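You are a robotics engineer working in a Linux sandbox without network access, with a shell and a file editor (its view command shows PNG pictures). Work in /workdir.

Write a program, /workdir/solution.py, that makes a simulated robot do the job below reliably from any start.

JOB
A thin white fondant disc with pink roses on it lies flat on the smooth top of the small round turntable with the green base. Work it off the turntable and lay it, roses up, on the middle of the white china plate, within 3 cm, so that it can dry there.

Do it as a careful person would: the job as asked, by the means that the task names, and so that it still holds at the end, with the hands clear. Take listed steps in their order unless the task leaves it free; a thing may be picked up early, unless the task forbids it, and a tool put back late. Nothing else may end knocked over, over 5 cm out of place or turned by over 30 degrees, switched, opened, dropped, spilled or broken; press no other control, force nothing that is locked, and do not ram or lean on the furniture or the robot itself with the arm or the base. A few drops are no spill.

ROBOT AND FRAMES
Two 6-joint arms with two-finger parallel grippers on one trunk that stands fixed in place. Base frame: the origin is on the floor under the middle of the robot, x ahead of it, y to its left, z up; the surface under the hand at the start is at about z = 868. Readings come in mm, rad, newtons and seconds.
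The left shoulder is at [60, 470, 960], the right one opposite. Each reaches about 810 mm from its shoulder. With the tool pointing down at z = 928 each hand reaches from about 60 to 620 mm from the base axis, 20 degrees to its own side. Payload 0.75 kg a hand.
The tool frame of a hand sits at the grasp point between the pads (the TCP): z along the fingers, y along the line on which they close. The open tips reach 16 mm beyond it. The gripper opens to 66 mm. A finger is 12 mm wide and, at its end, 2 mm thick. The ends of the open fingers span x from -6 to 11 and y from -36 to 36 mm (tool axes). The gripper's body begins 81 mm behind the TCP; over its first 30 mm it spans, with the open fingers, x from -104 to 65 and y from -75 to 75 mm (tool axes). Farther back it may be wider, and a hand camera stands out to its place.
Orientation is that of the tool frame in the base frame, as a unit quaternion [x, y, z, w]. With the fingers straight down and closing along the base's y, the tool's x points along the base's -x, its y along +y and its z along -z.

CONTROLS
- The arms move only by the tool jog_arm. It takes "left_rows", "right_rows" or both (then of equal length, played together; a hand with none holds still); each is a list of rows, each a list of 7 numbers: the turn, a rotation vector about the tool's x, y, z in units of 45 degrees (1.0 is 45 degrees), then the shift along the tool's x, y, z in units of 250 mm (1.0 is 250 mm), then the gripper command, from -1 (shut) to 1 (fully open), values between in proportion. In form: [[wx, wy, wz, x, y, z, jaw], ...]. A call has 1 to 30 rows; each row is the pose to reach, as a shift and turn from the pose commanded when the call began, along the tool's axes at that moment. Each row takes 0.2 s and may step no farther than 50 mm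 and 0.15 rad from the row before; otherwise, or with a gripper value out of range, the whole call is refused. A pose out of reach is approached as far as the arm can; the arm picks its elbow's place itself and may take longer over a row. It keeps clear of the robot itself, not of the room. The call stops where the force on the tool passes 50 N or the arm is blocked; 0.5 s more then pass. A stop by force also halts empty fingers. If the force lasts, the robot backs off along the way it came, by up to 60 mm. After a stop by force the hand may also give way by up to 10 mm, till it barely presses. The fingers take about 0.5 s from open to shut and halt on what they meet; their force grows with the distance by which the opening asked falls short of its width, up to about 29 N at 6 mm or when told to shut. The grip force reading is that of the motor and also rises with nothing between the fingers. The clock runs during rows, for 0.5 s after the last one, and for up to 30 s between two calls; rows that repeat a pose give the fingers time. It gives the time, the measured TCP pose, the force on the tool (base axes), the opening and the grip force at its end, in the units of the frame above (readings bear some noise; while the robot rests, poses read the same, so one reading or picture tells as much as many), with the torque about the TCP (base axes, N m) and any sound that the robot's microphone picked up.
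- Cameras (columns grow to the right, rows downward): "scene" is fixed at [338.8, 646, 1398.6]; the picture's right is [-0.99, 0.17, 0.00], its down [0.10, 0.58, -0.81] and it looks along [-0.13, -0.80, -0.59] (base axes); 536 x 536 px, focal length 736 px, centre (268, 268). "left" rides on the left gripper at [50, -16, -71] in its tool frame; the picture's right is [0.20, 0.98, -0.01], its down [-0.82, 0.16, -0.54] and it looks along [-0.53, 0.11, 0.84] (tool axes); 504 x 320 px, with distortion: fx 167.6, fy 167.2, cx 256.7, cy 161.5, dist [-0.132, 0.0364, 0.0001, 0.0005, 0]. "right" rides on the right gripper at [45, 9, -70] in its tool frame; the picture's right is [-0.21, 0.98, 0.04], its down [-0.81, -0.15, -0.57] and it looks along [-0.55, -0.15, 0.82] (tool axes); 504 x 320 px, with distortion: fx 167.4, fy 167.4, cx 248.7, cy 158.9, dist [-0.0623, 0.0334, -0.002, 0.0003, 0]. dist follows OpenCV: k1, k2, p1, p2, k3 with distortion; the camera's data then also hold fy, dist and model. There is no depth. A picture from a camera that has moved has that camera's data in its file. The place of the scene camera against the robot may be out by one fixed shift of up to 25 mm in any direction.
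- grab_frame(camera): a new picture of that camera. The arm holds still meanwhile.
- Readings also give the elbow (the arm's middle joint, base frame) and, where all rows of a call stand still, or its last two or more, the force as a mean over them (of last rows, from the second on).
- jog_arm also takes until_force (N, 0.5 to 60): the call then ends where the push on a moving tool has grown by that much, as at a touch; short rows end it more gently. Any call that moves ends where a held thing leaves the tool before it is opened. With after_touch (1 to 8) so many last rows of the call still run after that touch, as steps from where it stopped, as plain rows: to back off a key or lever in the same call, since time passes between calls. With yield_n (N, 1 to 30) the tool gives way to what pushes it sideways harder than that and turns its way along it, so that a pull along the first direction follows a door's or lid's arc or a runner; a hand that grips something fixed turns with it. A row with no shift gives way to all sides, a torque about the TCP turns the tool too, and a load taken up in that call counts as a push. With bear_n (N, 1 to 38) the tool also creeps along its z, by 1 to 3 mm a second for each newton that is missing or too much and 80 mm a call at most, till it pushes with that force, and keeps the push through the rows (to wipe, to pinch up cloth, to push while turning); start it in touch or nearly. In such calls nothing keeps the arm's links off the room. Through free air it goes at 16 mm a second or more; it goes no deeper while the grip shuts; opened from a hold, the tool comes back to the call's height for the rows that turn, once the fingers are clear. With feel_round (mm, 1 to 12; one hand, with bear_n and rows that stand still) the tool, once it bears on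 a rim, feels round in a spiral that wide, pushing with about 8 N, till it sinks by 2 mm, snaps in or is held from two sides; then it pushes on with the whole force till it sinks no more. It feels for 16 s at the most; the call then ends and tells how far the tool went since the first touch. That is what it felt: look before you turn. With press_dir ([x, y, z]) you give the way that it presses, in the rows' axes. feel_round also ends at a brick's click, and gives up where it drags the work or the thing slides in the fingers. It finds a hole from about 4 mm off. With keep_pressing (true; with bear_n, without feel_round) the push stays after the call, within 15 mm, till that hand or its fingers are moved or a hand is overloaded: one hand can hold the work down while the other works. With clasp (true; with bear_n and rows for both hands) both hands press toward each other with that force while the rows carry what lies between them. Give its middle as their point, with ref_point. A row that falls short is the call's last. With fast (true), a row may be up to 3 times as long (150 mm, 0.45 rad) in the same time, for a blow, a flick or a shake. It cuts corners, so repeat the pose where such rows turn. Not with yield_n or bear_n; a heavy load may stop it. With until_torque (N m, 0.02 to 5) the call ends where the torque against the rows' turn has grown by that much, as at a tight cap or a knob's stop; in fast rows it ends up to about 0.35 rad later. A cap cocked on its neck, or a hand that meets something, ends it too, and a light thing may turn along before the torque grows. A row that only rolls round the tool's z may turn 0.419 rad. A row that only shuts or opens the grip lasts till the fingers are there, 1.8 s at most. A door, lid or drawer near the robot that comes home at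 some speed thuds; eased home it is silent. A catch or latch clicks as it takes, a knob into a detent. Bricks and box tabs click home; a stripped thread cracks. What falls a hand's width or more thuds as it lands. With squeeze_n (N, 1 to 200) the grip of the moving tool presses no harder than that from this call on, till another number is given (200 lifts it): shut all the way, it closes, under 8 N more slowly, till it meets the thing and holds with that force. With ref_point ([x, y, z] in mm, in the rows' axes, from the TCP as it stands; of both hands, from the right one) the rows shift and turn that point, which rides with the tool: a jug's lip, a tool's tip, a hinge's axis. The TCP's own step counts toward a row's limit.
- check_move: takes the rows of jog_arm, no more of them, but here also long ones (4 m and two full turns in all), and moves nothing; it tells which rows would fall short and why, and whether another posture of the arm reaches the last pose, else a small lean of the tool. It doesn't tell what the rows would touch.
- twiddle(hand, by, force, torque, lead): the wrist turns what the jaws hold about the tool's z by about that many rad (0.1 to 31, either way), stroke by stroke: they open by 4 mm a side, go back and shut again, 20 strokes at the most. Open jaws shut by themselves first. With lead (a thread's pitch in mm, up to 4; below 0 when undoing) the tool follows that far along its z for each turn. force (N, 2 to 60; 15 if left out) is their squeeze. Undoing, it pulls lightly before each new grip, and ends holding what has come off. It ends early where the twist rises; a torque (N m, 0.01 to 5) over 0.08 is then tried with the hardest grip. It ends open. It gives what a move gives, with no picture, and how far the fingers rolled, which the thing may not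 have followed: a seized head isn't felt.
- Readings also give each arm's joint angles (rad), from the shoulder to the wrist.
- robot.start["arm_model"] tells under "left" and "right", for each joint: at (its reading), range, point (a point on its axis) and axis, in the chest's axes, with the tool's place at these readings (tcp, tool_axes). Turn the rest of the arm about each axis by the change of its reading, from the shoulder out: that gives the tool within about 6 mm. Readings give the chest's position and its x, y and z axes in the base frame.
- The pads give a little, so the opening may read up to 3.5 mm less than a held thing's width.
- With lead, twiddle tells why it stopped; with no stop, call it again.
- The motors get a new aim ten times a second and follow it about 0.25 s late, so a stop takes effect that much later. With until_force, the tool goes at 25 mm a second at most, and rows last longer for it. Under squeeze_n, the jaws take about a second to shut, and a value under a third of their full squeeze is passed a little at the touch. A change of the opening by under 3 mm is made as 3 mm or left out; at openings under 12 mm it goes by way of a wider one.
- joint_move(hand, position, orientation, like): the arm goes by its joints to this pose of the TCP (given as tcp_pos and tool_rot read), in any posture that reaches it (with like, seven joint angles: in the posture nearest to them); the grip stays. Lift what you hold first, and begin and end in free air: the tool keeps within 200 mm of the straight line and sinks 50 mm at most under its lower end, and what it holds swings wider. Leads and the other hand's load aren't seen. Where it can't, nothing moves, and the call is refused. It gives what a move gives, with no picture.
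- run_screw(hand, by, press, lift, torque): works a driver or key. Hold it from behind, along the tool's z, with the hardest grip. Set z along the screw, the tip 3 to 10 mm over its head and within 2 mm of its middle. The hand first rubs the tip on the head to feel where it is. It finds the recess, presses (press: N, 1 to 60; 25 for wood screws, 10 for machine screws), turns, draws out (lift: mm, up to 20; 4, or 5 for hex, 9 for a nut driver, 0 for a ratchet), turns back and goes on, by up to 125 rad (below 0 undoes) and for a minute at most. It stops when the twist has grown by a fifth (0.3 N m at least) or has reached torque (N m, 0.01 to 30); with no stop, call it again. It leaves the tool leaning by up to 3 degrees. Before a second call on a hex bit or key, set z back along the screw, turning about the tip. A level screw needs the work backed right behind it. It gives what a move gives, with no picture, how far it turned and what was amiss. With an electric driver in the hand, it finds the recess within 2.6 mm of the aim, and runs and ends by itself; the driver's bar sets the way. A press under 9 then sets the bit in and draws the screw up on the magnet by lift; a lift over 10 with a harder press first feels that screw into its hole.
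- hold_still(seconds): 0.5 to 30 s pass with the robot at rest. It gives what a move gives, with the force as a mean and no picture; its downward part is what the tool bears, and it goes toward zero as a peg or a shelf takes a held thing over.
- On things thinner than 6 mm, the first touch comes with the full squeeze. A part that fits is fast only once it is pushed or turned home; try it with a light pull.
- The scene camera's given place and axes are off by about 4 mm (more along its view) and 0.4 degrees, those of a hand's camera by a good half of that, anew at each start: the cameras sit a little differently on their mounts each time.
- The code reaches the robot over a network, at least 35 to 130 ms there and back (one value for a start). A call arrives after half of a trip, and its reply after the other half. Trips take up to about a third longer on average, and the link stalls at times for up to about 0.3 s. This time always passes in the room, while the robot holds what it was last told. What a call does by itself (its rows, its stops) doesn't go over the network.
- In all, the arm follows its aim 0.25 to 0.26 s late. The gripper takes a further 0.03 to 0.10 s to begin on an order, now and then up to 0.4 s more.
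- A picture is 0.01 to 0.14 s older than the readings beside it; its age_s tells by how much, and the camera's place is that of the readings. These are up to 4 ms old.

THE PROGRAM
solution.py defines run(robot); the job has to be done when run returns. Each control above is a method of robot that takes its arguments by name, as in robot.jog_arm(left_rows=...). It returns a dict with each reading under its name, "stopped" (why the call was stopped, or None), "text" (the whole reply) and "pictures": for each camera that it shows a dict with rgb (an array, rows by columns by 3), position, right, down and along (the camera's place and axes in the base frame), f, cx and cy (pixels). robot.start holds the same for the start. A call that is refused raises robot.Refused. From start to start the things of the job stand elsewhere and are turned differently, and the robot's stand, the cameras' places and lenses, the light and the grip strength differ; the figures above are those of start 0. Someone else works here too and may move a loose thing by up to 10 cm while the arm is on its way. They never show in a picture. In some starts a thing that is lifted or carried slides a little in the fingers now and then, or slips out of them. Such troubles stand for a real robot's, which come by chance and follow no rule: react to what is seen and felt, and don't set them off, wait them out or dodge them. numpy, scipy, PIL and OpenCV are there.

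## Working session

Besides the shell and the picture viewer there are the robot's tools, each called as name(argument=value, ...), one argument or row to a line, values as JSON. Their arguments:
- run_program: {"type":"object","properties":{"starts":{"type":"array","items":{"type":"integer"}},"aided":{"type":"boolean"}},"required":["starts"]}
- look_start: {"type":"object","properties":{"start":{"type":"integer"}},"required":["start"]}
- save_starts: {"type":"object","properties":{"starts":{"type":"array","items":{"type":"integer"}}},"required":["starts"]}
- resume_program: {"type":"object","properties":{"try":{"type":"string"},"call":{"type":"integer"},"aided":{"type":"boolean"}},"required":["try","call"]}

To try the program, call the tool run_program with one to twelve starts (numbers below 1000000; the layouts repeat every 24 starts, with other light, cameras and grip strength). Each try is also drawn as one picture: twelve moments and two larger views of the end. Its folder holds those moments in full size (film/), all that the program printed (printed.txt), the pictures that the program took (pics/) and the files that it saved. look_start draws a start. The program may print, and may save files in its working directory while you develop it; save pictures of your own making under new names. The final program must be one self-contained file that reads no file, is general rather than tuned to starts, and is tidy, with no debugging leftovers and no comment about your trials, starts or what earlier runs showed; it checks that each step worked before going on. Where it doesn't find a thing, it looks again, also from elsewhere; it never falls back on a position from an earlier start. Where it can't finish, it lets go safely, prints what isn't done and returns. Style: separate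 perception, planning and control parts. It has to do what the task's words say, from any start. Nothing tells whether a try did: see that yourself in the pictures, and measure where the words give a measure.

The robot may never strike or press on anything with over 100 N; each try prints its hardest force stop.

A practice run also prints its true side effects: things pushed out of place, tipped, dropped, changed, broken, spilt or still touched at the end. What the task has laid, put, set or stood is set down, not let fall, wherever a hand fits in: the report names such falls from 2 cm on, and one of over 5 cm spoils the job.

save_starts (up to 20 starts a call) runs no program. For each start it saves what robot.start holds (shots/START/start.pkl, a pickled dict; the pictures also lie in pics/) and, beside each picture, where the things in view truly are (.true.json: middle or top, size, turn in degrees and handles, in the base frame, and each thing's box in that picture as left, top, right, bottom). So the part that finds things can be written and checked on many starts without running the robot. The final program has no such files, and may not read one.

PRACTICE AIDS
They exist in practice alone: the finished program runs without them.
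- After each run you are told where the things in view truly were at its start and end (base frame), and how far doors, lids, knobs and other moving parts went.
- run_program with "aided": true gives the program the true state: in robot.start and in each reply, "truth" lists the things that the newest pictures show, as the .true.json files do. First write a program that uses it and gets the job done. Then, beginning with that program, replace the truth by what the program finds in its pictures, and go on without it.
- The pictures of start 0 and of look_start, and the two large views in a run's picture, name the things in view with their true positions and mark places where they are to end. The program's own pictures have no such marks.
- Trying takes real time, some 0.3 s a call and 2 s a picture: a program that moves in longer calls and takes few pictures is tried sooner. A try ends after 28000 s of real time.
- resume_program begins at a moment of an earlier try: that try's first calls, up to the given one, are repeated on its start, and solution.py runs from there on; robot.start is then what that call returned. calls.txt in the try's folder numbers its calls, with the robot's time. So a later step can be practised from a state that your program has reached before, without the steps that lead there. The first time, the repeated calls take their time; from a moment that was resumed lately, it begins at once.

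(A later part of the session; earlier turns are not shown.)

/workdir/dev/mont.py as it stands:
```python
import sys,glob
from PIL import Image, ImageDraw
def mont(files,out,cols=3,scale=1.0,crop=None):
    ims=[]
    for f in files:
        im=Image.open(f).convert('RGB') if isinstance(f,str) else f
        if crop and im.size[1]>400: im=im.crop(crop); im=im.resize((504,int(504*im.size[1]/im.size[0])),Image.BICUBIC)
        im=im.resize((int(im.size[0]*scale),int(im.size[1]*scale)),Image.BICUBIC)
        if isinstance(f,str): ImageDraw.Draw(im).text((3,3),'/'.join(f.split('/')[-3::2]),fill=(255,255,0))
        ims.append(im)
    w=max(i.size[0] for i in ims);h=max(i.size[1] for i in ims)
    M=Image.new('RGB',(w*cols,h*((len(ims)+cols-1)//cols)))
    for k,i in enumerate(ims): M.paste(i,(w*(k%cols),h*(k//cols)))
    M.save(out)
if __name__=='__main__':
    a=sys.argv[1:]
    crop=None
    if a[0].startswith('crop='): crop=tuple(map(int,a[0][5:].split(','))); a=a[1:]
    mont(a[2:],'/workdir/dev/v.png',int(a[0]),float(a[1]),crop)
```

```bash
cd /workdir && for s in 16 18 23 12; do echo == $s; grep -c table runs/031_start$s/out.txt; done; cut -c1-190 runs/031_start7/out.txt | sed -n '45,260p'
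```

```text
== 16
22
== 18
23
== 23
22
== 12
0
 66 move take           [-101.4  -13.4    7.8] err [-0.2  0.3 -1.1] gap 34.0
 68 look take           dpt top d [-64.1  -8.6] oh19.6 tip-9.5 corr [ 0.1  0.1 -0.1] | m5 (49 26 0) | m5 (31 35 27) 
 69 move take           [-75.5 -10.1   1.8] err [ 0.7 -0.4  0.4] gap 34.0
 71 look take           dpt top d [-64.1  -8.6] oh19.6 tip-13.9 corr [ 0.8 -0.8 -0. ] | m5 (49 26 0) | m5 (31 41 32) 
 72 move take           [-75.4 -10.1  26.4] err [-1.   0.1 -2.3] gap 34.0
 73 grip 0 -> 3.5 7.6
 74 move take           [-75.4 -10.1  44.4] err [-0.8 -0.2 -0.9] gap 3.5
 75 move _lay/shift     [-62.7 124.2  43.5] err [-0.5  0.7 -0.4] gap 3.5
 76 grip 30 -> 30.5 0.2
 77 move _lay           [-63.1 124.7  41.8] err [0. 0. 0.] gap 30.5
 79 grip 0 -> 0.0 10.2
Setback: the disc is not between the fingers
 80 move back_off/shift [-64.9 127.2  65. ] err [ 0.6 -0.6 -1.2] gap 0.0
 82 look find_disc      dpt table d [-119.4  105.3] oh11.7 tip111.3 corr [-0.1  0.1 -1.4] | m5 (48 40 0) | m6 (12 12 9) brink 135.6 2.0 ph20.1
 83 grip 66.0 -> 65.9 0.1
 84 move k_around/reach [-120.6  105.3   56.9] err [-1.3 -0.6 -0.1] gap 65.9
 86 look r>/look_around dpt table d [-119.4  105.2] oh11.7 tip104.7 corr [ 0.4 -1.6 -0.8] | m5 (49 40 0) | m9 (23 25 32) brink 136.2 1.7 ph20.1
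    plan_raking {} (array([-9.4,  2.6, -2.1]), array([ 2. , -0.6, -9.8]))
    plan_raking {} (array([-9.6,  1.7, -2.1]), array([ 2. , -0.4, -9.8]))
    plan_raking {} (array([-9.8,  0.7, -2.1]), array([ 2.1, -0.1, -9.8]))
    plan_raking {} (array([-9.8, -0.3, -2.1]), array([ 2.1,  0.1, -9.8]))
    plan_raking {} (array([-9.7, -1.3, -2.1]), array([ 2.1,  0.3, -9.8]))
    plan_raking {} (array([-9.5, -2.2, -2.1]), array([ 2. ,  0.5, -9.8]))
    plan_raking {} (array([-9.3, -3.2, -2.1]), array([ 2. ,  0.7, -9.8]))
    plan_grasp {'raked': False} (2.97, (2, 41, -1, 1))
    plan_raking {} (array([-9.8, -0.3, -2.1]), array([ 2.1,  0.1, -9.8]))
 87 grip 19.02761101163842 -> 18.1 0.1
 88 move ke/feel_ground [-74.9 106.6 -24.9] err [-1.   0.5  0.2] gap 18.1
 90 look ke/feel_ground dpt table d [-119.6  105.2] oh13.0 tip25.5 corr [-0.1 -0.4  1.1] | m3 (49 36 0) | m9 (7 14 12) brink 135.7 1.4 ph20.2
 91 move ke/feel_ground [-74.8 106.6 -41.1] err [-0.2 -0.2  0.3] gap 18.1
 93 look ke/feel_ground dt  table d [-119.6  105.2] oh41.7 tip8.2 corr [ 0.1  0.  -0.1] | m3 (49 30 0) | m9 (0 16 10) brink 100.9 4.6 ph20.2
 96 look ke/feel_ground dt  table d [-120.   105.6] oh14.0 tip0.1 corr [-0.5  0.5  0.3] | (49 28 0) | m9 (0 12 11) brink 133.9 2.0 ph20.2
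 99 look ke/feel_ground dt  table d [-120.1  105.8] oh45.8 tip0.2 corr [ 0.   0.2 -0. ] | (49 28 0) | m9 (0 12 9) brink 92.6 6.8 ph20.2
100 move l_ground/shift [-73.9 106.8 -29. ] err [-0.2  0.7  0. ] gap 18.1
101 move ng_to_rim/rake [-75.6 107.1 -27.1] err [0.2 0.5 0.7] gap 18.1
103 look rake/watch     dt  table d [-119.7  105.1] oh13.7 tip22.7 corr [ 0.3 -0.4 -0. ] | m3 (49 36 0) | m9 (0 11 9) brink 133.4 2.3 ph20.1
104 move ng_to_rim/rake [-75.1 106.4 -40.1] err [ 1.1 -1.  -0. ] gap 18.1
106 look rake/watch     dt  table d [-119.7  105.1] oh40.7 tip8.7 corr [-0.1 -0.  -0.3] | m3 (49 29 0) | m9 (0 17 11) brink 102.5 4.3 ph20.1
107 move ng_to_rim/rake [-75.2 106.5 -47.6] err [ 1.  -0.8  0.9] gap 18.1
109 look rake/watch     dt  table d [-120.4  105.9] oh45.2 tip2.5 corr [-0.4  0.6  0.2] | (49 28 0) | m9 (0 18 10) brink 94.6 6.3 ph20.1
110 move rake/shift     [-68.6 106.5 -42.5] err [-0.7 -0.1 -1.1] gap 18.1
111 move rake/shift     [-69.3 106.4  11.4] err [ 1.8 -0.   0.7] gap 18.1
113 look take/watch     dpt table d [-120.   105.2] oh12.9 tip61.4 corr [-0.4 -0.   0.3] | m5 (49 38 0) | m7 (12 13 27) brink 135.6 1.7 ph20.1
    plan_grasp {'raked': True, 'tried': [Grasp(heading=np.float64(0.1280902934540029), pitch=np.float64(0.47123889803846897), flip=-1, bend=1)]} (2.98, (2, 41, -1, 1))
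Setback: the disc does not overhang where the hand can take it
114 move back_off/shift [-74.3 106.3  41.7] err [ 0.7 -0.3 -0.2] gap 18.1
115 move back_off/shift [-73.6 105.9  65. ] err [ 0.2 -0.3 -0.2] gap 18.1
117 look find_disc      dpt table d [-120.   105.2] oh15.7 tip113.2 corr [-0.2  0.3 -0.7] | m5 (48 40 0) | m9 (31 17 51) brink 134.9 0.6 ph20.1
118 grip 66.0 -> 65.8 0.0
119 move k_around/reach [-121.2  105.2   56.6] err [ 1.1 -0.9  0.6] gap 65.8
121 look r>/look_around dpt table d [-120.   105.2] oh11.7 tip106.1 corr [ 0.6 -0.4 -0.3] | m5 (49 40 0) | m9 (22 25 44) brink 136.2 2.0 ph20.1
    plan_raking {} (array([-9.4,  2.6, -2.1]), array([ 2. , -0.5, -9.8]))
    plan_raking {} (array([-9.6,  1.6, -2.1]), array([ 2.1, -0.3, -9.8]))
    plan_raking {} (array([-9.8,  0.6, -2.1]), array([ 2.1, -0.1, -9.8]))
    plan_raking {} (array([-9.8, -0.3, -2.1]), array([ 2.1,  0.1, -9.8]))
    plan_raking {} (array([-9.7, -1.3, -2.1]), array([ 2.1,  0.3, -9.8]))
    plan_raking {} (array([-9.5, -2.3, -2.1]), array([ 2. ,  0.5, -9.8]))
    plan_raking {} (array([-9.2, -3.2, -2.1]), array([ 2. ,  0.7, -9.8]))
    plan_grasp {'raked': False} (3.0, (2, 41, -1, 1))
    plan_raking {} (array([-9.8, -0.3, -2.1]), array([ 2.1,  0.1, -9.8]))
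122 grip 19.031779111360816 -> 18.8 0.0
123 move ng_to_rim/rake [-75.4 106.7 -27.2] err [-0.6  0.1 -0.6] gap 18.8
125 look rake/watch     dt  table d [-119.9  105. ] oh13.8 tip21.7 corr [ 0.4 -0.5  0.4] | m3 (49 35 0) | m9 (0 15 9) brink 133.0 2.6 ph20.1
126 move ng_to_rim/rake [-75.4 106.6 -40.2] err [ 0.1  1.5 -0.1] gap 18.8
128 look rake/watch     dt  table d [-120.1  105.1] oh41.7 tip8.9 corr [-0.   0.2 -0. ] | mc (49 30 0) | m9 (0 16 12) brink 101.9 4.3 ph20.1
129 move ng_to_rim/rake [-75.6 106.6 -47.6] err [ 0.8 -0.1  0.2] gap 18.8
131 look rake/watch     dt  table d [-120.2  105.8] oh43.7 tip1.9 corr [-0.4  0.3  0.2] | (48 28 0) | m9 (0 14 10) brink 96.0 6.3 ph20.1
132 move rake/shift     [-69.1 107.  -43.2] err [ 0.5 -0.3 -0.5] gap 18.8
133 move rake/shift     [-68.6 106.8  11.3] err [ 0.8 -1.2  0.9] gap 18.8
135 look take/watch     dpt table d [-120.1  105.1] oh12.8 tip61.7 corr [-0.3 -0.2  0.3] | m5 (48 38 0) | m7 (11 13 26) brink 135.7 1.7 ph20.1
    plan_grasp {'raked': True, 'tried': [Grasp(heading=np.float64(0.1280902934540029), pitch=np.float64(0.47123889803846897), flip=-1, bend=1)]} (3.01, (2, 41, -1, 1))
Setback: the disc does not overhang where the hand can take it
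136 move back_off/shift [-74.5 105.2  41.8] err [-0.  -0.1 -1. ] gap 18.8
137 move back_off/shift [-74.5 105.1  65. ] err [0.3 0.1 0.9] gap 18.8
139 look find_disc      dpt table d [-120.1  105.1] oh10.8 tip114.5 corr [-0.5  0.7 -0.6] | m5 (48 40 0) | m9 (31 17 48) brink 135.7 2.9 ph20.0
140 grip 66.0 -> 66.0 0.0
141 move k_around/reach [-121.3  105.1   56.6] err [ 0.3 -0.  -0.6] gap 66.0
143 look r>/look_around dpt table d [-120.   105.1] oh11.7 tip104.5 corr [ 0.5 -0.3 -0.7] | m5 (49 40 0) | m9 (21 25 33) brink 136.2 2.0 ph20.0
    plan_raking {} (array([-9.4,  2.6, -2.1]), array([ 2. , -0.5, -9.8]))
    plan_raking {} (array([-9.6,  1.6, -2.1]), array([ 2.1, -0.3, -9.8]))
    plan_raking {} (array([-9.8,  0.6, -2.1]), array([ 2.1, -0.1, -9.8]))
    plan_raking {} (array([-9.8, -0.3, -2.1]), array([ 2.1,  0.1, -9.8]))
    plan_raking {} (array([-9.7, -1.3, -2.1]), array([ 2.1,  0.3, -9.8]))
    plan_raking {} (array([-9.5, -2.3, -2.1]), array([ 2. ,  0.5, -9.8]))
    plan_raking {} (array([-9.2, -3.2, -2.1]), array([ 2. ,  0.7, -9.8]))
    plan_grasp {'raked': False} (3.01, (2, 41, -1, 1))
    plan_raking {} (array([-9.8, -0.3, -2.1]), array([ 2.1,  0.1, -9.8]))
144 grip 19.028778360434586 -> 18.0 0.1
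145 move ng_to_rim/rake [-75.4 106.6 -27.2] err [-0.1 -0.4  0.8] gap 18.0
147 look rake/watch     dt  table d [-119.9  104.9] oh13.7 tip23.2 corr [ 0.7 -1.   0.5] | m3 (49 35 0) | m9 (0 14 10) brink 133.6 2.3 ph20.0
148 move ng_to_rim/rake [-75.4 106.5 -40.2] err [-1.2 -0.   0. ] gap 18.0
150 look rake/watch     dt  table d [-119.9  104.9] oh30.8 tip9.2 corr [-0.1  0.3  0.2] | m3 (49 31 0) | m9 (0 18 11) brink 104.6 8.3 ph20.0
151 move ng_to_rim/rake [-75.4 106.5 -47.7] err [ 1.1 -0.9 -0.6] gap 18.0
153 look rake/watch     dt  table d [-120.4  105.6] oh47.0 tip1.2 corr [-0.2  0.5  0.3] | (49 28 0) | m9 (0 15 11) brink 90.6 7.4 ph20.0
154 move rake/shift     [-68.5 106.3 -43.9] err [0.  0.9 0.7] gap 18.0
155 move rake/shift     [-68.5 107.2  11.8] err [ 1.8 -1.7  1.3] gap 18.0
157 look take/watch     dpt table d [-120.2  105. ] oh13.8 tip62.2 corr [-0.5 -0.1 -0. ] | m5 (49 38 0) | m7 (9 14 27) brink 134.4 2.0 ph20.0
    plan_grasp {'raked': True, 'tried': [Grasp(heading=np.float64(0.1280902934540029), pitch=np.float64(0.47123889803846897), flip=-1, bend=1)]} (3.02, (2, 41, -1, 1))
Setback: the disc does not overhang where the hand can take it
158 move back_off/shift [-73.5 105.2  42.4] err [ 1.3 -0.1 -0.8] gap 18.0
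159 move back_off/shift [-72.2 105.1  65. ] err [ 0.3 -0.  -0.1] gap 18.0
162 look find_disc      dpt table d [-120.   105.1] oh11.7 tip291.1 corr [ 1.2 -9.6 -4.3] | m5 (48 40 0) | m5 (35 17 0) brink 136.8 1.7 ph20.0
163 move k_around/reach [-142.4  105.1   54.1] err [-0.4  0.5  0.4] gap 66.0
165 look r>/look_around dpt table d [-119.9  105.1] oh11.7 tip108.0 corr [-3.5 -1.6  5.6] | m5 (47 40 0) | m6 (27 19 0) brink 136.2 2.0 ph20.0
    plan_raking {} (array([-9.1,  2.5, -3.4]), array([ 3.3, -0.9, -9.4]))
    plan_raking {} (array([-9.3,  1.5, -3.4]), array([ 3.4, -0.6, -9.4]))
    plan_raking {} (array([-9.4,  0.6, -3.4]), array([ 3.4, -0.2, -9.4]))
    plan_raking {} (array([-9.4, -0.3, -3.4]), array([ 3.4,  0.1, -9.4]))
    plan_raking {} (array([-9.3, -1.3, -3.4]), array([ 3.4,  0.5, -9.4]))
    plan_raking {} (array([-9.1, -2.2, -3.4]), array([ 3.3,  0.8, -9.4]))
    plan_raking {} (array([-9.2, -3.2, -2.1]), array([ 2. ,  0.7, -9.8]))
    plan_grasp {'raked': False} (2.86, (2, 41, 1, 1))
    plan_raking {} (array([-9.4, -0.3, -3.4]), array([ 3.4,  0.1, -9.4]))
166 grip 19.041109967524026 -> 19.4 0.1
167 move ke/feel_ground [-75.4 106.6 -24.6] err [ 0.3 -0.1  2.1] gap 19.4
169 look ke/feel_ground dpt table d [-120.   105.1] oh12.4 tip24.8 corr [-1.8  1.7 -1.3] | m3 (47 40 0) | m10 (13 8 21) brink 136.2 1.7 ph20.0
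170 move ke/feel_ground [-75.8 106.5 -40.6] err [-0.4  1.4 -1. ] gap 19.4
172 look ke/feel_ground dp  table d [-119.9  105.1] oh12.7 tip7.4 corr [-0.3 -0.2  0.4] | (47 40 0) | m10 (17 0 0) brink 135.2 2.0 ph20.1
175 look ke/feel_ground dp  table d [-119.9  105.2] oh13.6 tip1.4 corr [-0.1 -0.1  0.2] | (48 40 0) | m10 (18 0 0) brink 134.7 1.7 ph20.1
178 look ke/feel_ground dp  table d [-120.   104.8] oh12.8 tip1.2 corr [ 0.  -0.1 -0.2] | (48 40 0) | m10 (18 0 0) brink 135.1 2.0 ph20.1
179 move l_ground/shift [-74.  107.3 -28.2] err [0.1 0.9 0.4] gap 19.4
180 move ng_to_rim/rake [-75.3 106.2 -26.5] err [-0.3 -2.2  2.7] gap 19.4
182 look rake/watch     dpt table d [-119.8  104.8] oh12.7 tip24.9 corr [0.4 0.4 0.3] | m3 (47 40 0) | m10 (15 8 17) brink 135.6 1.7 ph20.0
183 move ng_to_rim/rake [-75.2 106.3 -39.5] err [-0.2  0.2 -0.7] gap 19.4
185 look rake/watch     dp  table d [-118.9  104.9] oh11.8 tip8.3 corr [ 0.5 -0.2  0. ] | (47 40 0) | m10 (16 0 0) brink 135.0 2.0 ph20.0
186 move ng_to_rim/rake [-74.4 106.4 -47. ] err [ 1.3  0.4 -0.4] gap 19.4
188 look rake/watch     dp  table d [-119.   104.6] oh12.7 tip1.3 corr [-0.1 -0.1  0.3] | (47 40 0) | m10 (17 0 0) brink 134.2 2.0 ph20.0
189 move rake/stroke    [-85.4 105.8 -47. ] err [ 0.6 -0.6  0.7] gap 19.4
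191 look stroke/watch   dp  table d [-121.7  104. ] oh15.4 tip2.4 corr [ 0.2 -0.2  0.2] | (47 40 0) | m10 (13 0 0) brink 134.8 1.7 ph20.0
192 move rake/stroke    [-90.4 105.1 -47.7] err [ 0.9 -0.6  1.4] gap 19.4
194 look stroke/watch   dp  table d [-126.6  102.5] oh18.7 tip2.1 corr [-0.1 -0.  -0.1] | (47 40 0) | m10 (9 0 0) brink 136.5 1.7 ph20.1
195 move rake/shift     [-83.6 104.6 -42.3] err [ 0.8  0.6 -0.6] gap 19.4
196 move rake/shift     [-82.8 105.2  12.1] err [-0.4  0.9 -1.1] gap 19.4
198 look take/watch     dpt table d [-127.4  102.7] oh19.7 tip58.7 corr [-0.3  0.3 -0.8] | m5 (48 40 0) | m10 (22 13 41) brink 135.7 2.0 ph20.0
    plan_grasp {'raked': True, 'tried': [Grasp(heading=np.float64(0.1280902934540029), pitch=np.float64(0.47123889803846897), flip=-1, bend=1)]} (3.2, (2, 41, 1, 1))
199 move take/reach     [-152.3  101.8   41.5] err [-0.5 -0.3  0.1] gap 19.4
200 grip 34.0 -> 34.4 0.0
202 look take/watch     dpt table d [-127.4  102.6] oh20.7 tip78.8 corr [ 0.2 -2.5  0.1] | m5 (47 40 0) | m7 (14 27 0) brink 135.2 1.7 ph20.0
203 move take           [-163.3  101.3   -8.5] err [ 0.6 -0.  -0.4] gap 34.4
205 look take           dpt table d [-127.4  102.6] oh18.7 tip27.7 corr [-0.  -0.   0.2] | m5 (47 40 0) | m5 (13 18 0) brink 137.2 1.7 ph20.1
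206 move take           [-163.3  101.3  -47.5] err [-0.5  0.3  0.6] gap 34.4
208 look take           dpt table d [-127.3  102.5] oh15.7 tip-10.3 corr [ 0.2 -0.1  0.1] | m5 (47 40 0) | m4 (22 13 22) brink 141.3 1.1 ph20.1
209 move take           [-137.3  102.2  -53.5] err [ 0.2  0.3 -0. ] gap 34.4
211 look take           dpt table d [-127.4  102.5] oh16.7 tip-17.3 corr [-0.6  0.1 -0.2] | m4 (48 40 0) | m4 (21 7 8) brink 140.8 0.9 ph20.0
212 move take           [-131.5  102.3  -14.2] err [0.3 0.3 1.3] gap 34.4
213 grip 0 -> 0.0 9.6
Setback: the disc is not between the fingers
214 move back_off/shift [-153.6  100.7    8.5] err [-0.8 -0.1 -1.1] gap 0.0
215 move back_off/shift [-154.3  100.6   65. ] err [-0.5 -0.5 -1.7] gap 0.0
217 look find_disc      dpt table d [-107.4  103.8] oh-0.3 tip114.0 corr [ 0.1 -0.4  1.3] | m5 (48 40 0) (0 0 0) (48 40 0) | m5 (16 16 0) brink 134.6 2.6 ph20.0
218 grip 66.0 -> 65.8 0.0
219 move k_around/reach [-126.8  115.    54.1] err [-0.6 -0.7 -0.3] gap 65.8
221 look r>/look_around dpt table d [-107.2  104. ] oh-0.3 tip99.2 corr [ 0.2  0.8 -2.1] | m5 (47 40 0) | m7 (31 30 19) brink 135.5 2.0 ph20.0
    plan_raking {} (array([-9.1,  2.5, -3.4]), array([ 3.3, -0.9, -9.4]))
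    plan_raking {} (array([-9.3,  1.5, -3.4]), array([ 3.4, -0.6, -9.4]))
    plan_raking {} (array([-9.4,  0.6, -3.4]), array([ 3.4, -0.2, -9.4]))
    plan_raking {} (array([-9.4, -0.3, -3.4]), array([ 3.4,  0.1, -9.4]))
    plan_raking {} (array([-9.3, -1.3, -3.4]), array([ 3.4,  0.5, -9.4]))
    plan_raking {} (array([-9.1, -2.2, -3.4]), array([ 3.3,  0.8, -9.4]))
    plan_raking {} (array([-8.9, -3.1, -3.4]), array([ 3.2,  1.1, -9.4]))
    plan_grasp {'raked': False} (2.62, (2, 41, 1, 1))
    plan_raking {} (array([-9.4, -0.3, -3.4]), array([ 3.4,  0.1, -9.4]))
222 grip 18.98479254458922 -> 20.8 0.1
223 move ng_to_rim/rake [-62.8 105.6 -26.5] err [-0.9  0.  -0.4] gap 20.8
225 look rake/watch     dpt table d [-107.4  104. ] oh-0.3 tip21.7 corr [-1.3  1.4  0. ] | m3 (47 34 0) | m10 (15 0 15) brink 136.2 1.7 ph20.1
226 move ng_to_rim/rake [-63.  105.6 -39.5] err [-1.   1.8 -3.6] gap 20.8
228 look rake/watch     dp  table d [-107.2  104.1] oh0.3 tip5.7 corr [ 0.1 -0.   0.3] | (47 30 0) | m10 (14 0 0) brink 135.3 1.7 ph20.1
229 move ng_to_rim/rake [-62.7 105.6 -47. ] err [ 0.8 -0.7  1.7] gap 20.8
231 look rake/watch     dp  table d [-107.4  104. ] oh31.9 tip3.5 corr [ 0.  -0.1  0.3] | (47 29 0) | m10 (10 0 0) brink 95.1 6.3 ph20.1
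232 move rake/shift     [-55.9 105.  -41. ] err [-0.5  0.1 -0.7] gap 20.8
233 move rake/shift     [-56.3 105.2  13.3] err [ -0.3   2.2 -14.9] gap 20.8
235 look take/watch     dpt table d [-107.4  104.2] oh0.6 tip46.1 corr [-0.6  0.8 -0.8] | m4 (47 38 0) | m8 (23 7 48) brink 135.2 1.7 ph20.1
    plan_grasp {'raked': True, 'tried': [Grasp(heading=np.float64(0.1280902934540029), pitch=np.float64(0.47123889803846897), flip=-1, bend=1), Grasp(heading=np.float64(0.034989916761830844)
Setback: the disc does not overhang where the hand can take it
236 move back_off/shift [-67.3 107.4  25.9] err [ 0.6 -0.7  2.8] gap 20.8
238 look find_disc      dpt table d [-107.5  104.2] oh0.7 tip77.1 corr [-0.1 -0.1 -0.2] | m5 (47 37 0) | m10 (25 16 73) brink 135.4 1.7 ph20.1
239 move k_around/reach [-126.9  115.4   54.1] err [ 0.3 -0.  -1.5] gap 20.8
241 look r>/look_around dpt table d [-107.5  104.1] oh-0.3 tip101.6 corr [ 1.5 -1.7  0.8] | m5 (48 40 0) | m7 (40 16 0) brink 136.3 1.7 ph20.1
    plan_raking {} (array([-9.1,  2.5, -3.4]), array([ 3.3, -0.9, -9.4]))
    plan_raking {} (array([-9.3,  1.6, -3.4]), array([ 3.4, -0.6, -9.4]))
    plan_raking {} (array([-9.4,  0.7, -3.4]), array([ 3.4, -0.2, -9.4]))
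    plan_raking {} (array([-9.4, -0.3, -3.4]), array([ 3.4,  0.1, -9.4]))
    plan_raking {} (array([-9.3, -1.2, -3.4]), array([ 3.4,  0.4, -9.4]))
    plan_raking {} (array([-9.1, -2.1, -3.4]), array([ 3.3,  0.8, -9.4]))
    plan_raking {} (array([-8.9, -3. , -3.4]), array([ 3.2,  1.1, -9.4]))
    plan_grasp {'raked': False} (2.62, (2, 41, 1, 1))
    plan_raking {} (array([-9.4, -0.3, -3.4]), array([ 3.4,  0.1, -9.4]))
242 grip 18.98464594338553 -> 20.8 0.0
243 move ng_to_rim/rake [-63.  105.4 -26.6] err [ 0.5 -0.2  1.4] gap 20.8
245 look rake/watch     dpt table d [-107.5  104.1] oh0.5 tip23.2 corr [-1.3  1.1 -0.2] | m3 (48 33 0) | m10 (19 0 14) brink 135.5 1.7 ph20.1
246 move ng_to_rim/rake [-63.1 105.4 -39.6] err [-0.8 -0.8  0.8] gap 20.8
248 look rake/watch     dpt table d [-107.5  104.2] oh-0.5 tip10.0 corr [ 0.4 -0.1  0.3] | m3 (49 32 0) | m10 (12 0 7) brink 137.0 1.4 ph20.1
249 move ng_to_rim/rake [-63.  105.5 -47.1] err [ 0.2  1.  -0.9] gap 20.8
251 look rake/watch     dp  table d [-107.1  104.4] oh2.4 tip0.6 corr [ 0.1 -0.1  0. ] | (47 31 0) | m10 (9 0 0) brink 131.0 2.9 ph20.1
252 move rake/stroke    [-73.6 105.4 -47.1] err [ 1.  -3.   1.1] gap 17.8
254 look stroke/watch   dp  table d [-110.   103.4] oh5.6 tip2.8 corr [ 0.3 -0.2  0.3] | (47 40 0) | m10 (17 0 0) brink 130.2 3.1 ph20.1
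255 move rake/stroke    [-84.6 104.2 -48. ] err [ 1.2 -1.1  1.2] gap 17.8
257 look stroke/watch   dp  table d [-120.1  101.6] oh12.8 tip1.7 corr [ 0.3 -0.2 -0. ] | (47 40 0) | m10 (13 0 0) brink 135.9 1.7 ph20.1
258 move rake/stroke    [-91.5 102.5 -47.8] err [0.5 2.1 1. ] gap 17.8
260 look stroke/watch   dp  table d [-128.4  102.4] oh20.6 tip1.8 corr [-0.1 -0.   0.1] | (47 40 0) | m10 (11 0 0) brink 136.3 1.7 ph20.1
261 move rake/shift     [-85.1 104.7 -42.8] err [ 0.2 -0.8  1.3] gap 17.8
262 move rake/shift     [-84.9 103.9  13.6] err [ 0.9  1.1 -1.1] gap 17.8
264 look take/watch     dpt table d [-128.8  102.6] oh22.6 tip60.4 corr [-0.6  0.7 -0.5] | m5 (49 40 0) | m10 (20 15 39) brink 133.1 2.6 ph20.1
    plan_grasp {'raked': True, 'tried': [Grasp(heading=np.float64(0.1280902934540029), pitch=np.float64(0.47123889803846897), flip=-1, bend=1), Grasp(heading=np.float64(0.034989916761830844)
265 move take/reach     [-153.7  101.5   41.4] err [ 0.3 -0.2 -0.1] gap 17.8
266 grip 34.0 -> 33.8 0.0
268 look take/watch     dpt table d [-128.7  102.5] oh21.7 tip77.3 corr [ 0.7 -1.5 -0.4] | m5 (48 40 0) | m7 (20 25 0) brink 135.5 1.7 ph20.1
269 move take           [-164.6  100.9   -8.6] err [ 0.3  0.9 -0.6] gap 33.8
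271 look take           dpt table d [-128.6  102.5] oh20.6 tip28.1 corr [ 0.2 -0.4  0.5] | m5 (48 40 0) | m5 (13 17 0) brink 137.0 1.4 ph20.1
272 move take           [-164.5  100.9  -47.6] err [ 0.6 -0.1  0.7] gap 33.8
274 look take           dpt table d [-128.6  102.4] oh17.6 tip-9.9 corr [ 0.8 -0.2  0.2] | m5 (48 40 0) | m4 (23 10 24) brink 141.1 0.9 ph20.1
275 move take           [-138.5  102.   -53.6] err [ 1.1 -0.4 -0.2] gap 33.8
277 look take           dpt table d [-128.6  102.5] oh18.6 tip-17.2 corr [-0.8  0.2 -0.2] | m4 (47 40 0) | m4 (22 0 8) brink 140.1 0.9 ph20.1
278 move take           [-132.7  102.3  -14.3] err [-0.2 -0.9  0.6] gap 33.8
279 grip 0 -> 0.0 18.0
Setback: the disc is not between the fingers
```

View /workdir/runs/031_start7/film.png

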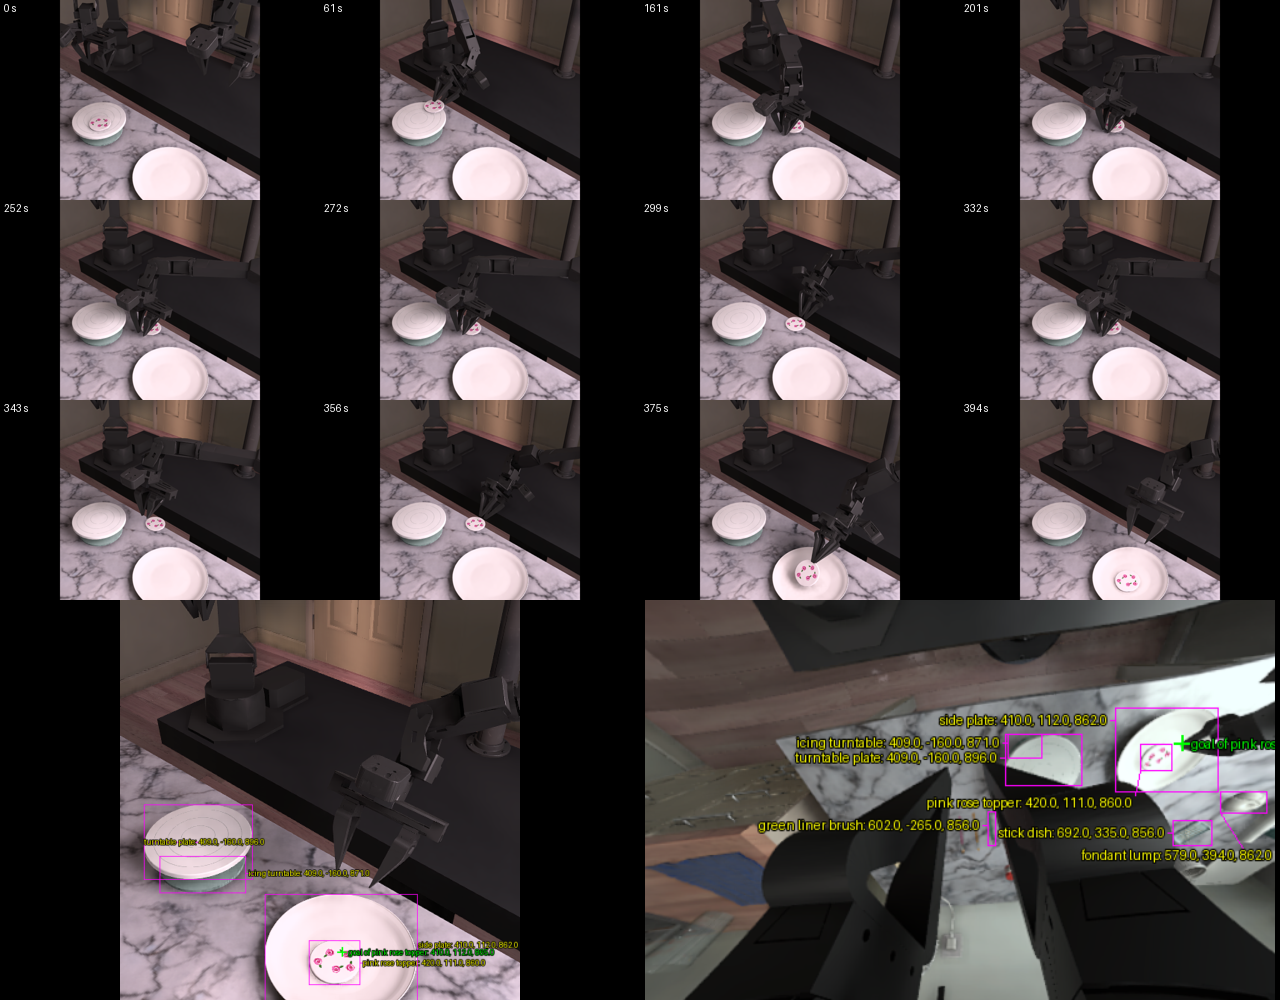

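```bash
cd /workdir/dev && R=../runs/031_start7; python3 mont.py 2 1.3 $R/ov_086r.jpg $R/ov_093r.jpg $R/ov_205l.jpg $R/ov_208l.jpg $R/ov_211l.jpg $R/ov_277l.jpg; for s in 16 18 23; do echo == $s; grep -v plan_raking ../runs/031_start$s/out.txt | sed -n '/table/,$p' | grep -v ' move ' | head -28 | cut -c1-170; done
```

```text
== 16
120 look find_disc      dpt table d [-86.9 136.9] oh-8.3 tip112.9 corr [ 0.8 -0.4 -1.1] | m5 (72 39 0) | m10 (12 14 14) brink 134.0 -2.6 ph20.7
121 grip 66.0 -> 66.0 0.0
124 look r>/look_around dpt table d [-87.3 136.4] oh-10.2 tip105.7 corr [-1.6 -1.5  0.1] | m5 (72 39 0) | m10 (38 27 33) brink 139.5 -4.0 ph21.2
    plan_grasp {'raked': False} (0.02, (-4, 27, -1, 1))
125 grip 19.589493949579524 -> 21.1 0.1
128 look ke/feel_ground dt  table d [-87.3 136.5] oh-11.2 tip22.3 corr [0.5 0.5 0.4] | m5 (72 25 0) | m8 (0 10 32) brink 140.5 -4.0 ph21.3
131 look ke/feel_ground dt  table d [-87.3 136.4] oh-12.2 tip8.9 corr [-0.  -0.2 -0.1] | m4 (72 22 0) | m8 (0 9 22) brink 142.0 -4.3 ph21.4
134 look ke/feel_ground dt  table d [-87.3 136.3] oh-9.4 tip0.2 corr [-0.2 -0.   0.1] | m3 (72 20 0) | m8 (0 8 11) brink 136.1 -2.9 ph21.4
137 look ke/feel_ground dt  table d [-87.5 136.2] oh-9.4 tip0.2 corr [-0.2 -0.1  0.3] | m3 (72 20 0) | m8 (0 8 9) brink 136.2 -2.9 ph21.5
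141 look rake/watch     dt  table d [-87.7 136.1] oh-11.2 tip20.7 corr [-0.   0.2 -0.7] | m5 (72 25 0) | m8 (0 9 31) brink 140.1 -3.7 ph21.5
144 look rake/watch     dt  table d [-87.8 136. ] oh-12.2 tip9.2 corr [ 0.2 -0.1  0.4] | m4 (72 21 0) | m8 (0 10 24) brink 143.8 -4.9 ph21.5
147 look rake/watch     dt  table d [-87.6 136. ] oh-11.4 tip2.7 corr [-0.  -0.1  0.2] | m4 (72 22 0) | m8 (0 8 11) brink 140.9 -4.0 ph21.5
150 look stroke/watch   dt  table d [-91.3 137.3] oh-6.2 tip2.9 corr [-0.2 -0.  -0.5] | mc (72 23 0) | m9 (0 9 22) brink 137.5 -3.1 ph21.5
153 look stroke/watch   dt  table d [-105.5  140. ] oh8.1 tip3.2 corr [-0.1 -0.2  0.2] | mc (72 28 0) | m9 (0 14 10) brink 138.3 -3.4 ph21.5
156 look stroke/watch   dpt table d [-113.2  141.9] oh15.6 tip2.9 corr [ 0.2  0.2 -0. ] | mc (72 28 0) | m9 (7 12 10) brink 138.5 -3.4 ph21.5
159 look stroke/watch   dt  table d [-118.2  144. ] oh19.8 tip0.5 corr [-0.1  0.1 -0.2] | mc (72 28 0) | m9 (0 12 11) brink 140.1 -3.7 ph21.5
163 look take/watch     dpt table d [-118.1  143.7] oh19.7 tip58.9 corr [-0.  -0.1  0.1] | m5 (72 39 0) | m8 (12 16 15) brink 140.0 -3.7 ph21.5
    plan_grasp {'raked': True, 'tried': [Grasp(heading=np.float64(-0.13786546067131972), pitch=np.float64(0.47123889803846897), flip=-1, bend=1)]} (0.0, (-4, 27, -1, 1))
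165 grip 34.0 -> 34.6 0.1
167 look take/watch     dpt table d [-117.9  143.7] oh19.6 tip79.7 corr [ 1.1  0.7 -1. ] | m5 (72 39 0) | m8 (40 16 8) brink 140.7 -4.0 ph21.5
170 look take           dpt table d [-117.9  143.8] oh19.6 tip30.4 corr [-0.1  0.3  1. ] | m5 (72 39 0) | m5 (27 15 0) brink 139.2 -3.4 ph21.5
173 look take           dpt table d [-117.9  143.6] oh15.7 tip-8.6 corr [ 0.5 -0.   0.3] | m5 (72 39 0) | m5 (24 0 12) brink 146.5 -4.9 ph21.6
176 look take           d   table d [-117.9  143.6] oh14.7 tip-14.4 corr [-0.6 -0.5  0.2] | m4 (72 39 0) | m5 (0 0 0) brink 148.2 -5.1 ph21.6
178 grip 0 -> 4.0 8.4
181 look _lay/lay       pt  table d [-117.8  143.6] oh14.6 tip63.5 corr [ 0.7 -0.3  0.3] | (72 39 0) | (18 16 0) brink 148.2 -5.1 ph21.6
    plan_laying {} (0.0, (-4, 52, -1, 1))
184 look _lay/lay       p   table d [-117.9  143.6] oh14.7 tip101.3 corr [-2.4 -0.4  1.4] | (65 39 0) | (21 0 0) brink 148.2 -5.1 ph21.6
    plan_laying {} (0.0, (-4, 52, -1, 1))
== 18
 82 look find_disc      dpt table d [-86.1 122.5] oh-22.5 tip119.7 corr [ 0.3  0.6 -1.5] | m5 (54 39 0) | m9 (22 14 11) brink 154.4 -4.6 ph22.8
 83 grip 66.0 -> 66.1 0.1
 86 look r>/look_around dpt table d [-86.2 122.6] oh-22.5 tip103.0 corr [-0.7 -1.   0.8] | m5 (55 39 0) | m8 (32 30 32) brink 155.0 -4.9 ph22.7
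    plan_grasp {'raked': False} (3.3, (1, 27, -1, 1))
 87 grip 21.789040068179915 -> 21.1 0.1
 90 look ke/feel_ground dt  table d [-86.2 122.6] oh-22.4 tip24.1 corr [-0.3  0.5  0. ] | (51 29 0) | m8 (0 0 30) brink 155.0 -4.9 ph22.9
 93 look ke/feel_ground dt  table d [-86.2 122.6] oh-2.7 tip8.0 corr [0.1 0.  0. ] | (53 30 0) | m8 (0 7 16) brink 120.8 2.0 ph22.9
 96 look ke/feel_ground dt  table d [-86.4 122.7] oh-23.3 tip0.3 corr [0.1 0.  0.3] | (53 32 0) | m8 (0 0 12) brink 156.0 -4.9 ph22.9
 99 look ke/feel_ground d   table d [-86.1 122.7] oh-22.7 tip0.2 corr [-0.  -0.   0.3] | (53 32 0) | m8 (0 0 0) brink 155.2 -4.9 ph22.9
103 look rake/watch     dt  table d [-86.5 123.2] oh-8.4 tip21.3 corr [-0.4  0.5 -0.4] | (53 29 0) | m7 (0 9 29) brink 130.5 0.3 ph23.0
106 look rake/watch     dt  table d [-86.4 123. ] oh-2.8 tip10.8 corr [0.2 0.2 0.1] | (52 30 0) | m8 (0 0 17) brink 121.1 2.0 ph23.0
109 look rake/watch     dt  table d [-86.5 123.1] oh-23.4 tip1.1 corr [ 0.  -0.1 -0.1] | (53 31 0) | m7 (0 0 11) brink 156.8 -5.1 ph23.0
112 look stroke/watch   dt  table d [-88.6 123.7] oh-20.3 tip1.6 corr [ 0.1 -0.1  0.1] | (53 31 0) | m9 (0 0 10) brink 155.3 -4.9 ph22.9
115 look stroke/watch   dt  table d [-102.5  124.4] oh-5.6 tip1.8 corr [ 0.  -0.2 -0.2] | (53 32 0) | m9 (0 13 17) brink 154.0 -4.6 ph23.0
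118 look stroke/watch   dt  table d [-116.4  124.8] oh7.2 tip1.9 corr [-0.1 -0.   0. ] | (52 32 0) | m9 (0 18 10) brink 155.1 -4.6 ph22.9
121 look stroke/watch   dpt table d [-128.   125.6] oh17.6 tip1.1 corr [ 0.4  0.5 -0.2] | (53 33 0) | m9 (8 18 8) brink 157.4 -5.1 ph22.9
124 look stroke/watch   dpt table d [-133.   126.4] oh23.5 tip1.2 corr [ 0.2  0.6 -0.2] | (54 33 0) | m9 (10 19 10) brink 155.5 -4.6 ph22.9
128 look take/watch     dpt table d [-132.9  124.7] oh25.3 tip60.4 corr [-0.2 -1.3  0.5] | m5 (53 30 0) | m8 (15 15 15) brink 154.5 -5.1 ph22.8
    plan_grasp {'raked': True, 'tried': [Grasp(heading=np.float64(0.09056410351929736), pitch=np.float64(0.47123889803846897), flip=-1, bend=1)]} (3.43, (1, 27, -1, 1))
130 grip 34.0 -> 34.0 0.0
132 look take/watch     dpt table d [-132.8  124.6] oh24.3 tip80.1 corr [ 0.3 -0.5  0.5] | m5 (53 39 0) | m8 (41 18 0) brink 154.9 -4.9 ph22.8
135 look take           dpt table d [-132.8  124.5] oh55.4 tip30.3 corr [-0.4 -0.2 -0.1] | m5 (52 39 0) | m5 (38 20 0) brink 73.0 16.4 ph22.7
138 look take           dt  table d [-132.8  124.4] oh14.3 tip-9.1 corr [ 0.8  0.1 -0.2] | m5 (54 39 0) | m4 (0 0 7) brink 164.8 -4.9 ph22.8
141 look take           d   table d [-132.8  124.4] oh15.4 tip-14.0 corr [-0.1  0.4  0.1] | m4 (54 39 0) | m5 (0 0 0) brink 164.9 -5.4 ph22.8
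143 grip 0 -> 4.1 6.9
146 look _lay/lay       pt  table d [-132.9  124.3] oh15.4 tip68.2 corr [-0.2 -0.6  0. ] | (54 39 0) | (13 19 0) brink 164.9 -5.4 ph22.8
    plan_laying {} (2.81, (46, 45, -1, 1))
149 look _lay/lay       p   table d [-132.9  124.3] oh15.4 tip109.8 corr [-1.2  1.2 -0.6] | (47 39 0) | (27 0 0) brink 164.9 -5.4 ph22.8
== 23
104 look find_disc      dpt table d [-129.1  155.1] oh-3.5 tip119.5 corr [ 0.6 -1.1 -1.4] | m5 (69 40 0) | m10 (28 20 25) brink 150.9 6.0 ph20.7
105 grip 66.0 -> 65.8 0.1
108 look r>/look_around dpt table d [-128.9  155. ] oh-3.5 tip106.1 corr [-0.7 -0.3  0.2] | m5 (68 37 0) | m9 (23 24 20) brink 150.8 6.0 ph20.7
    plan_grasp {'raked': False} (0.17, (6, 27, -1, 1))
109 grip 21.173359824536885 -> 20.8 0.0
112 look ke/feel_ground dpt table d [-129.   155.2] oh-2.5 tip23.7 corr [-0.3  0.1 -0.1] | mc (69 33 0) | m10 (10 11 25) brink 150.8 5.7 ph20.7
115 look ke/feel_ground dpt table d [-129.2  155.2] oh-4.6 tip7.2 corr [0.1 0.2 0. ] | (69 37 0) | m10 (7 8 7) brink 153.7 5.4 ph20.7
118 look ke/feel_ground dpt table d [-128.9  155.5] oh-2.8 tip-0.7 corr [-0.3 -0.2 -0.2] | (69 38 0) | m10 (7 0 9) brink 151.0 5.7 ph20.7
121 look ke/feel_ground dpt table d [-128.9  155.4] oh-2.6 tip-0.8 corr [-0.  -0.1  0. ] | (69 38 0) | m10 (9 0 11) brink 149.8 6.0 ph20.7
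125 look rake/watch     dpt table d [-130.1  156. ] oh-3.4 tip22.5 corr [-0.2  0.7  0.1] | mc (69 33 0) | m10 (9 10 25) brink 153.6 5.4 ph20.9
128 look rake/watch     dt  table d [-129.9  156. ] oh1.4 tip10.1 corr [ 0.  -0.1 -0.1] | (68 37 0) | m10 (0 8 9) brink 141.0 8.0 ph20.9
131 look rake/watch     dpt table d [-129.8  156. ] oh-2.5 tip1.9 corr [ 0.1 -0.2 -0.2] | (68 38 0) | m10 (8 0 16) brink 150.7 6.0 ph21.0
134 look stroke/watch   dpt table d [-130.   155.8] oh-2.2 tip2.4 corr [ 0.2 -0.2  0.1] | (69 38 0) | m10 (9 0 8) brink 151.5 5.7 ph21.0
137 look stroke/watch   d   table d [-144.2  155.8] oh10.7 tip1.0 corr [ 0.1 -0.1 -0. ] | (69 37 0) | m10 (0 0 0) brink 153.5 5.4 ph21.0
140 look stroke/watch   dpt table d [-152.1  155.3] oh19.5 tip1.4 corr [ 0.  -0.1  0. ] | (68 37 0) | m10 (8 8 0) brink 151.8 5.7 ph21.0
143 look stroke/watch   dpt table d [-154.2  156.2] oh21.5 tip2.2 corr [0.5 0.3 0.3] | (69 36 0) | m10 (8 8 0) brink 151.0 6.0 ph21.0
147 look take/watch     dpt table d [-154.6  155.9] oh20.5 tip61.6 corr [-0.5 -0.1  0. ] | m5 (69 30 0) | m10 (24 17 24) brink 153.3 5.7 ph20.9
    plan_grasp {'raked': True, 'tried': [Grasp(heading=np.float64(-0.14356073257582075), pitch=np.float64(0.47123889803846897), flip=-1, bend=1)]} (0.21, (6, 27, -1, 1))
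149 grip 34.0 -> 33.8 0.0
151 look take/watch     d   table d [-154.5  155.8] oh21.5 tip78.9 corr [ 2.1 -0.5 -0.6] | m5 (69 40 0) | m7 (0 0 0) brink 152.1 5.7 ph20.9
154 look take           dpt table d [-154.5  155.7] oh21.5 tip31.6 corr [-0.5  0.6  1. ] | m5 (69 40 0) | m4 (32 0 13) brink 152.2 5.7 ph20.8
157 look take           dpt table d [-154.6  155.6] oh14.5 tip-8.5 corr [-0.7 -0.1 -0.1] | m5 (69 40 0) | m5 (24 11 0) brink 158.4 6.0 ph20.9
160 look take           d   table d [-154.6  155.6] oh14.5 tip-16.1 corr [-0.5  0.2  0.1] | m4 (69 40 0) | m5 (0 0 0) brink 159.2 5.7 ph20.9
162 grip 0 -> 3.8 7.7
165 look _lay/lay       t   table d [-154.6  155.6] oh14.5 tip64.9 corr [-0.1 -0.2 -0.4] | (69 40 0) | (0 12 0) brink 159.2 5.7 ph20.9
    plan_laying {} (0.21, (21, 52, -1, 1))
168 look _lay/lay       p   table d [-154.5  155.6] oh14.5 tip109.7 corr [ 0.5 -0.5  0.8] | (65 40 0) | (37 0 0) brink 159.1 5.7 ph20.9
    plan_laying {} (0.17, (21, 52, -1, 1))
```

View /workdir/dev/v.png

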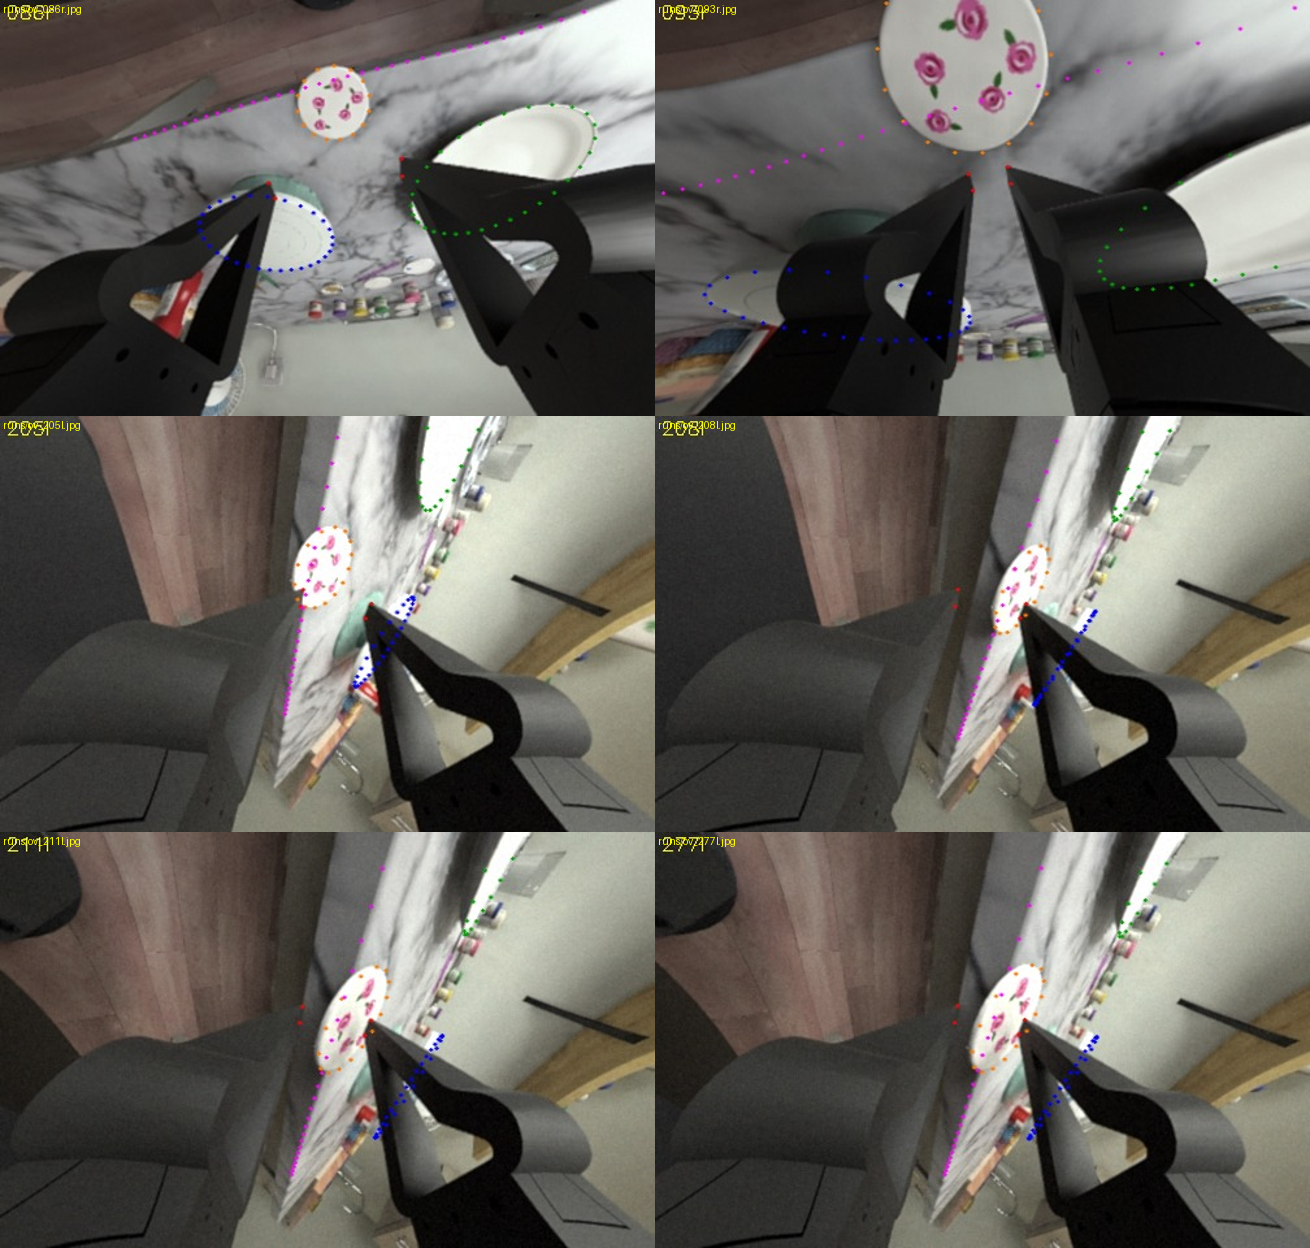

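```bash
cd /workdir && python3 - <<'E'
import glob,re,collections
c=collections.defaultdict(list)
for f in sorted(glob.glob('runs/0[123]*_start*/out.txt')):
    p=None; rest=None
    for l in open(f):
        m=re.search(r" (top|table|plate) d \[",l)
        if m: rest=m.group(1)
        if "plan_grasp {'raked': True, 'tried'" in l:
            m=re.search(r"\((-?\d+), (\d+), (-?\d), (-?\d)\)\)\s*$",l)
            p=m and (int(m.group(2)),rest)
        m=re.search(r"grip 0 -> ([\d.]+)",l)
        if m and p: c[p].append((f[5:-8],float(m.group(1))>0.5)); p=None
for k,v in sorted(c.items()): print(k,len(v),sum(x[1] for x in v),[x for x in v if not x[1] or k[0]==41])
E
grep -v plan_raking runs/031_start7/out.txt | sed -n '/^279/,$p' | cut -c1-60,150-400 | grep -n 'plan_grasp\|grip' | cut -c1-40 ; grep "plan_grasp {'raked': True, 'tried'" runs/031_start7/out.txt | rev | cut -c1-30 | rev
```

```text
(27, 'table') 3 3 []
(27, 'top') 56 56 []
(41, 'table') 3 1 [('031_start7', False), ('031_start7', False), ('031_start7', True)]
1:279 grip 0 -> 0.0 18.0
6:284 grip 66.0 -> 66.0 0.1
9:    plan_grasp {'raked': False} (2.62,
10:288 grip 18.985855500890427 -> 18.0 0
26:    plan_grasp {'raked': True, 'tried
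28:313 grip 34.0 -> 34.0 0.1
37:326 grip 0 -> 3.2 6.7
48:339 grip 46.0 -> 45.8 0.0bash: rev: command not found
bash: rev: command not found
```

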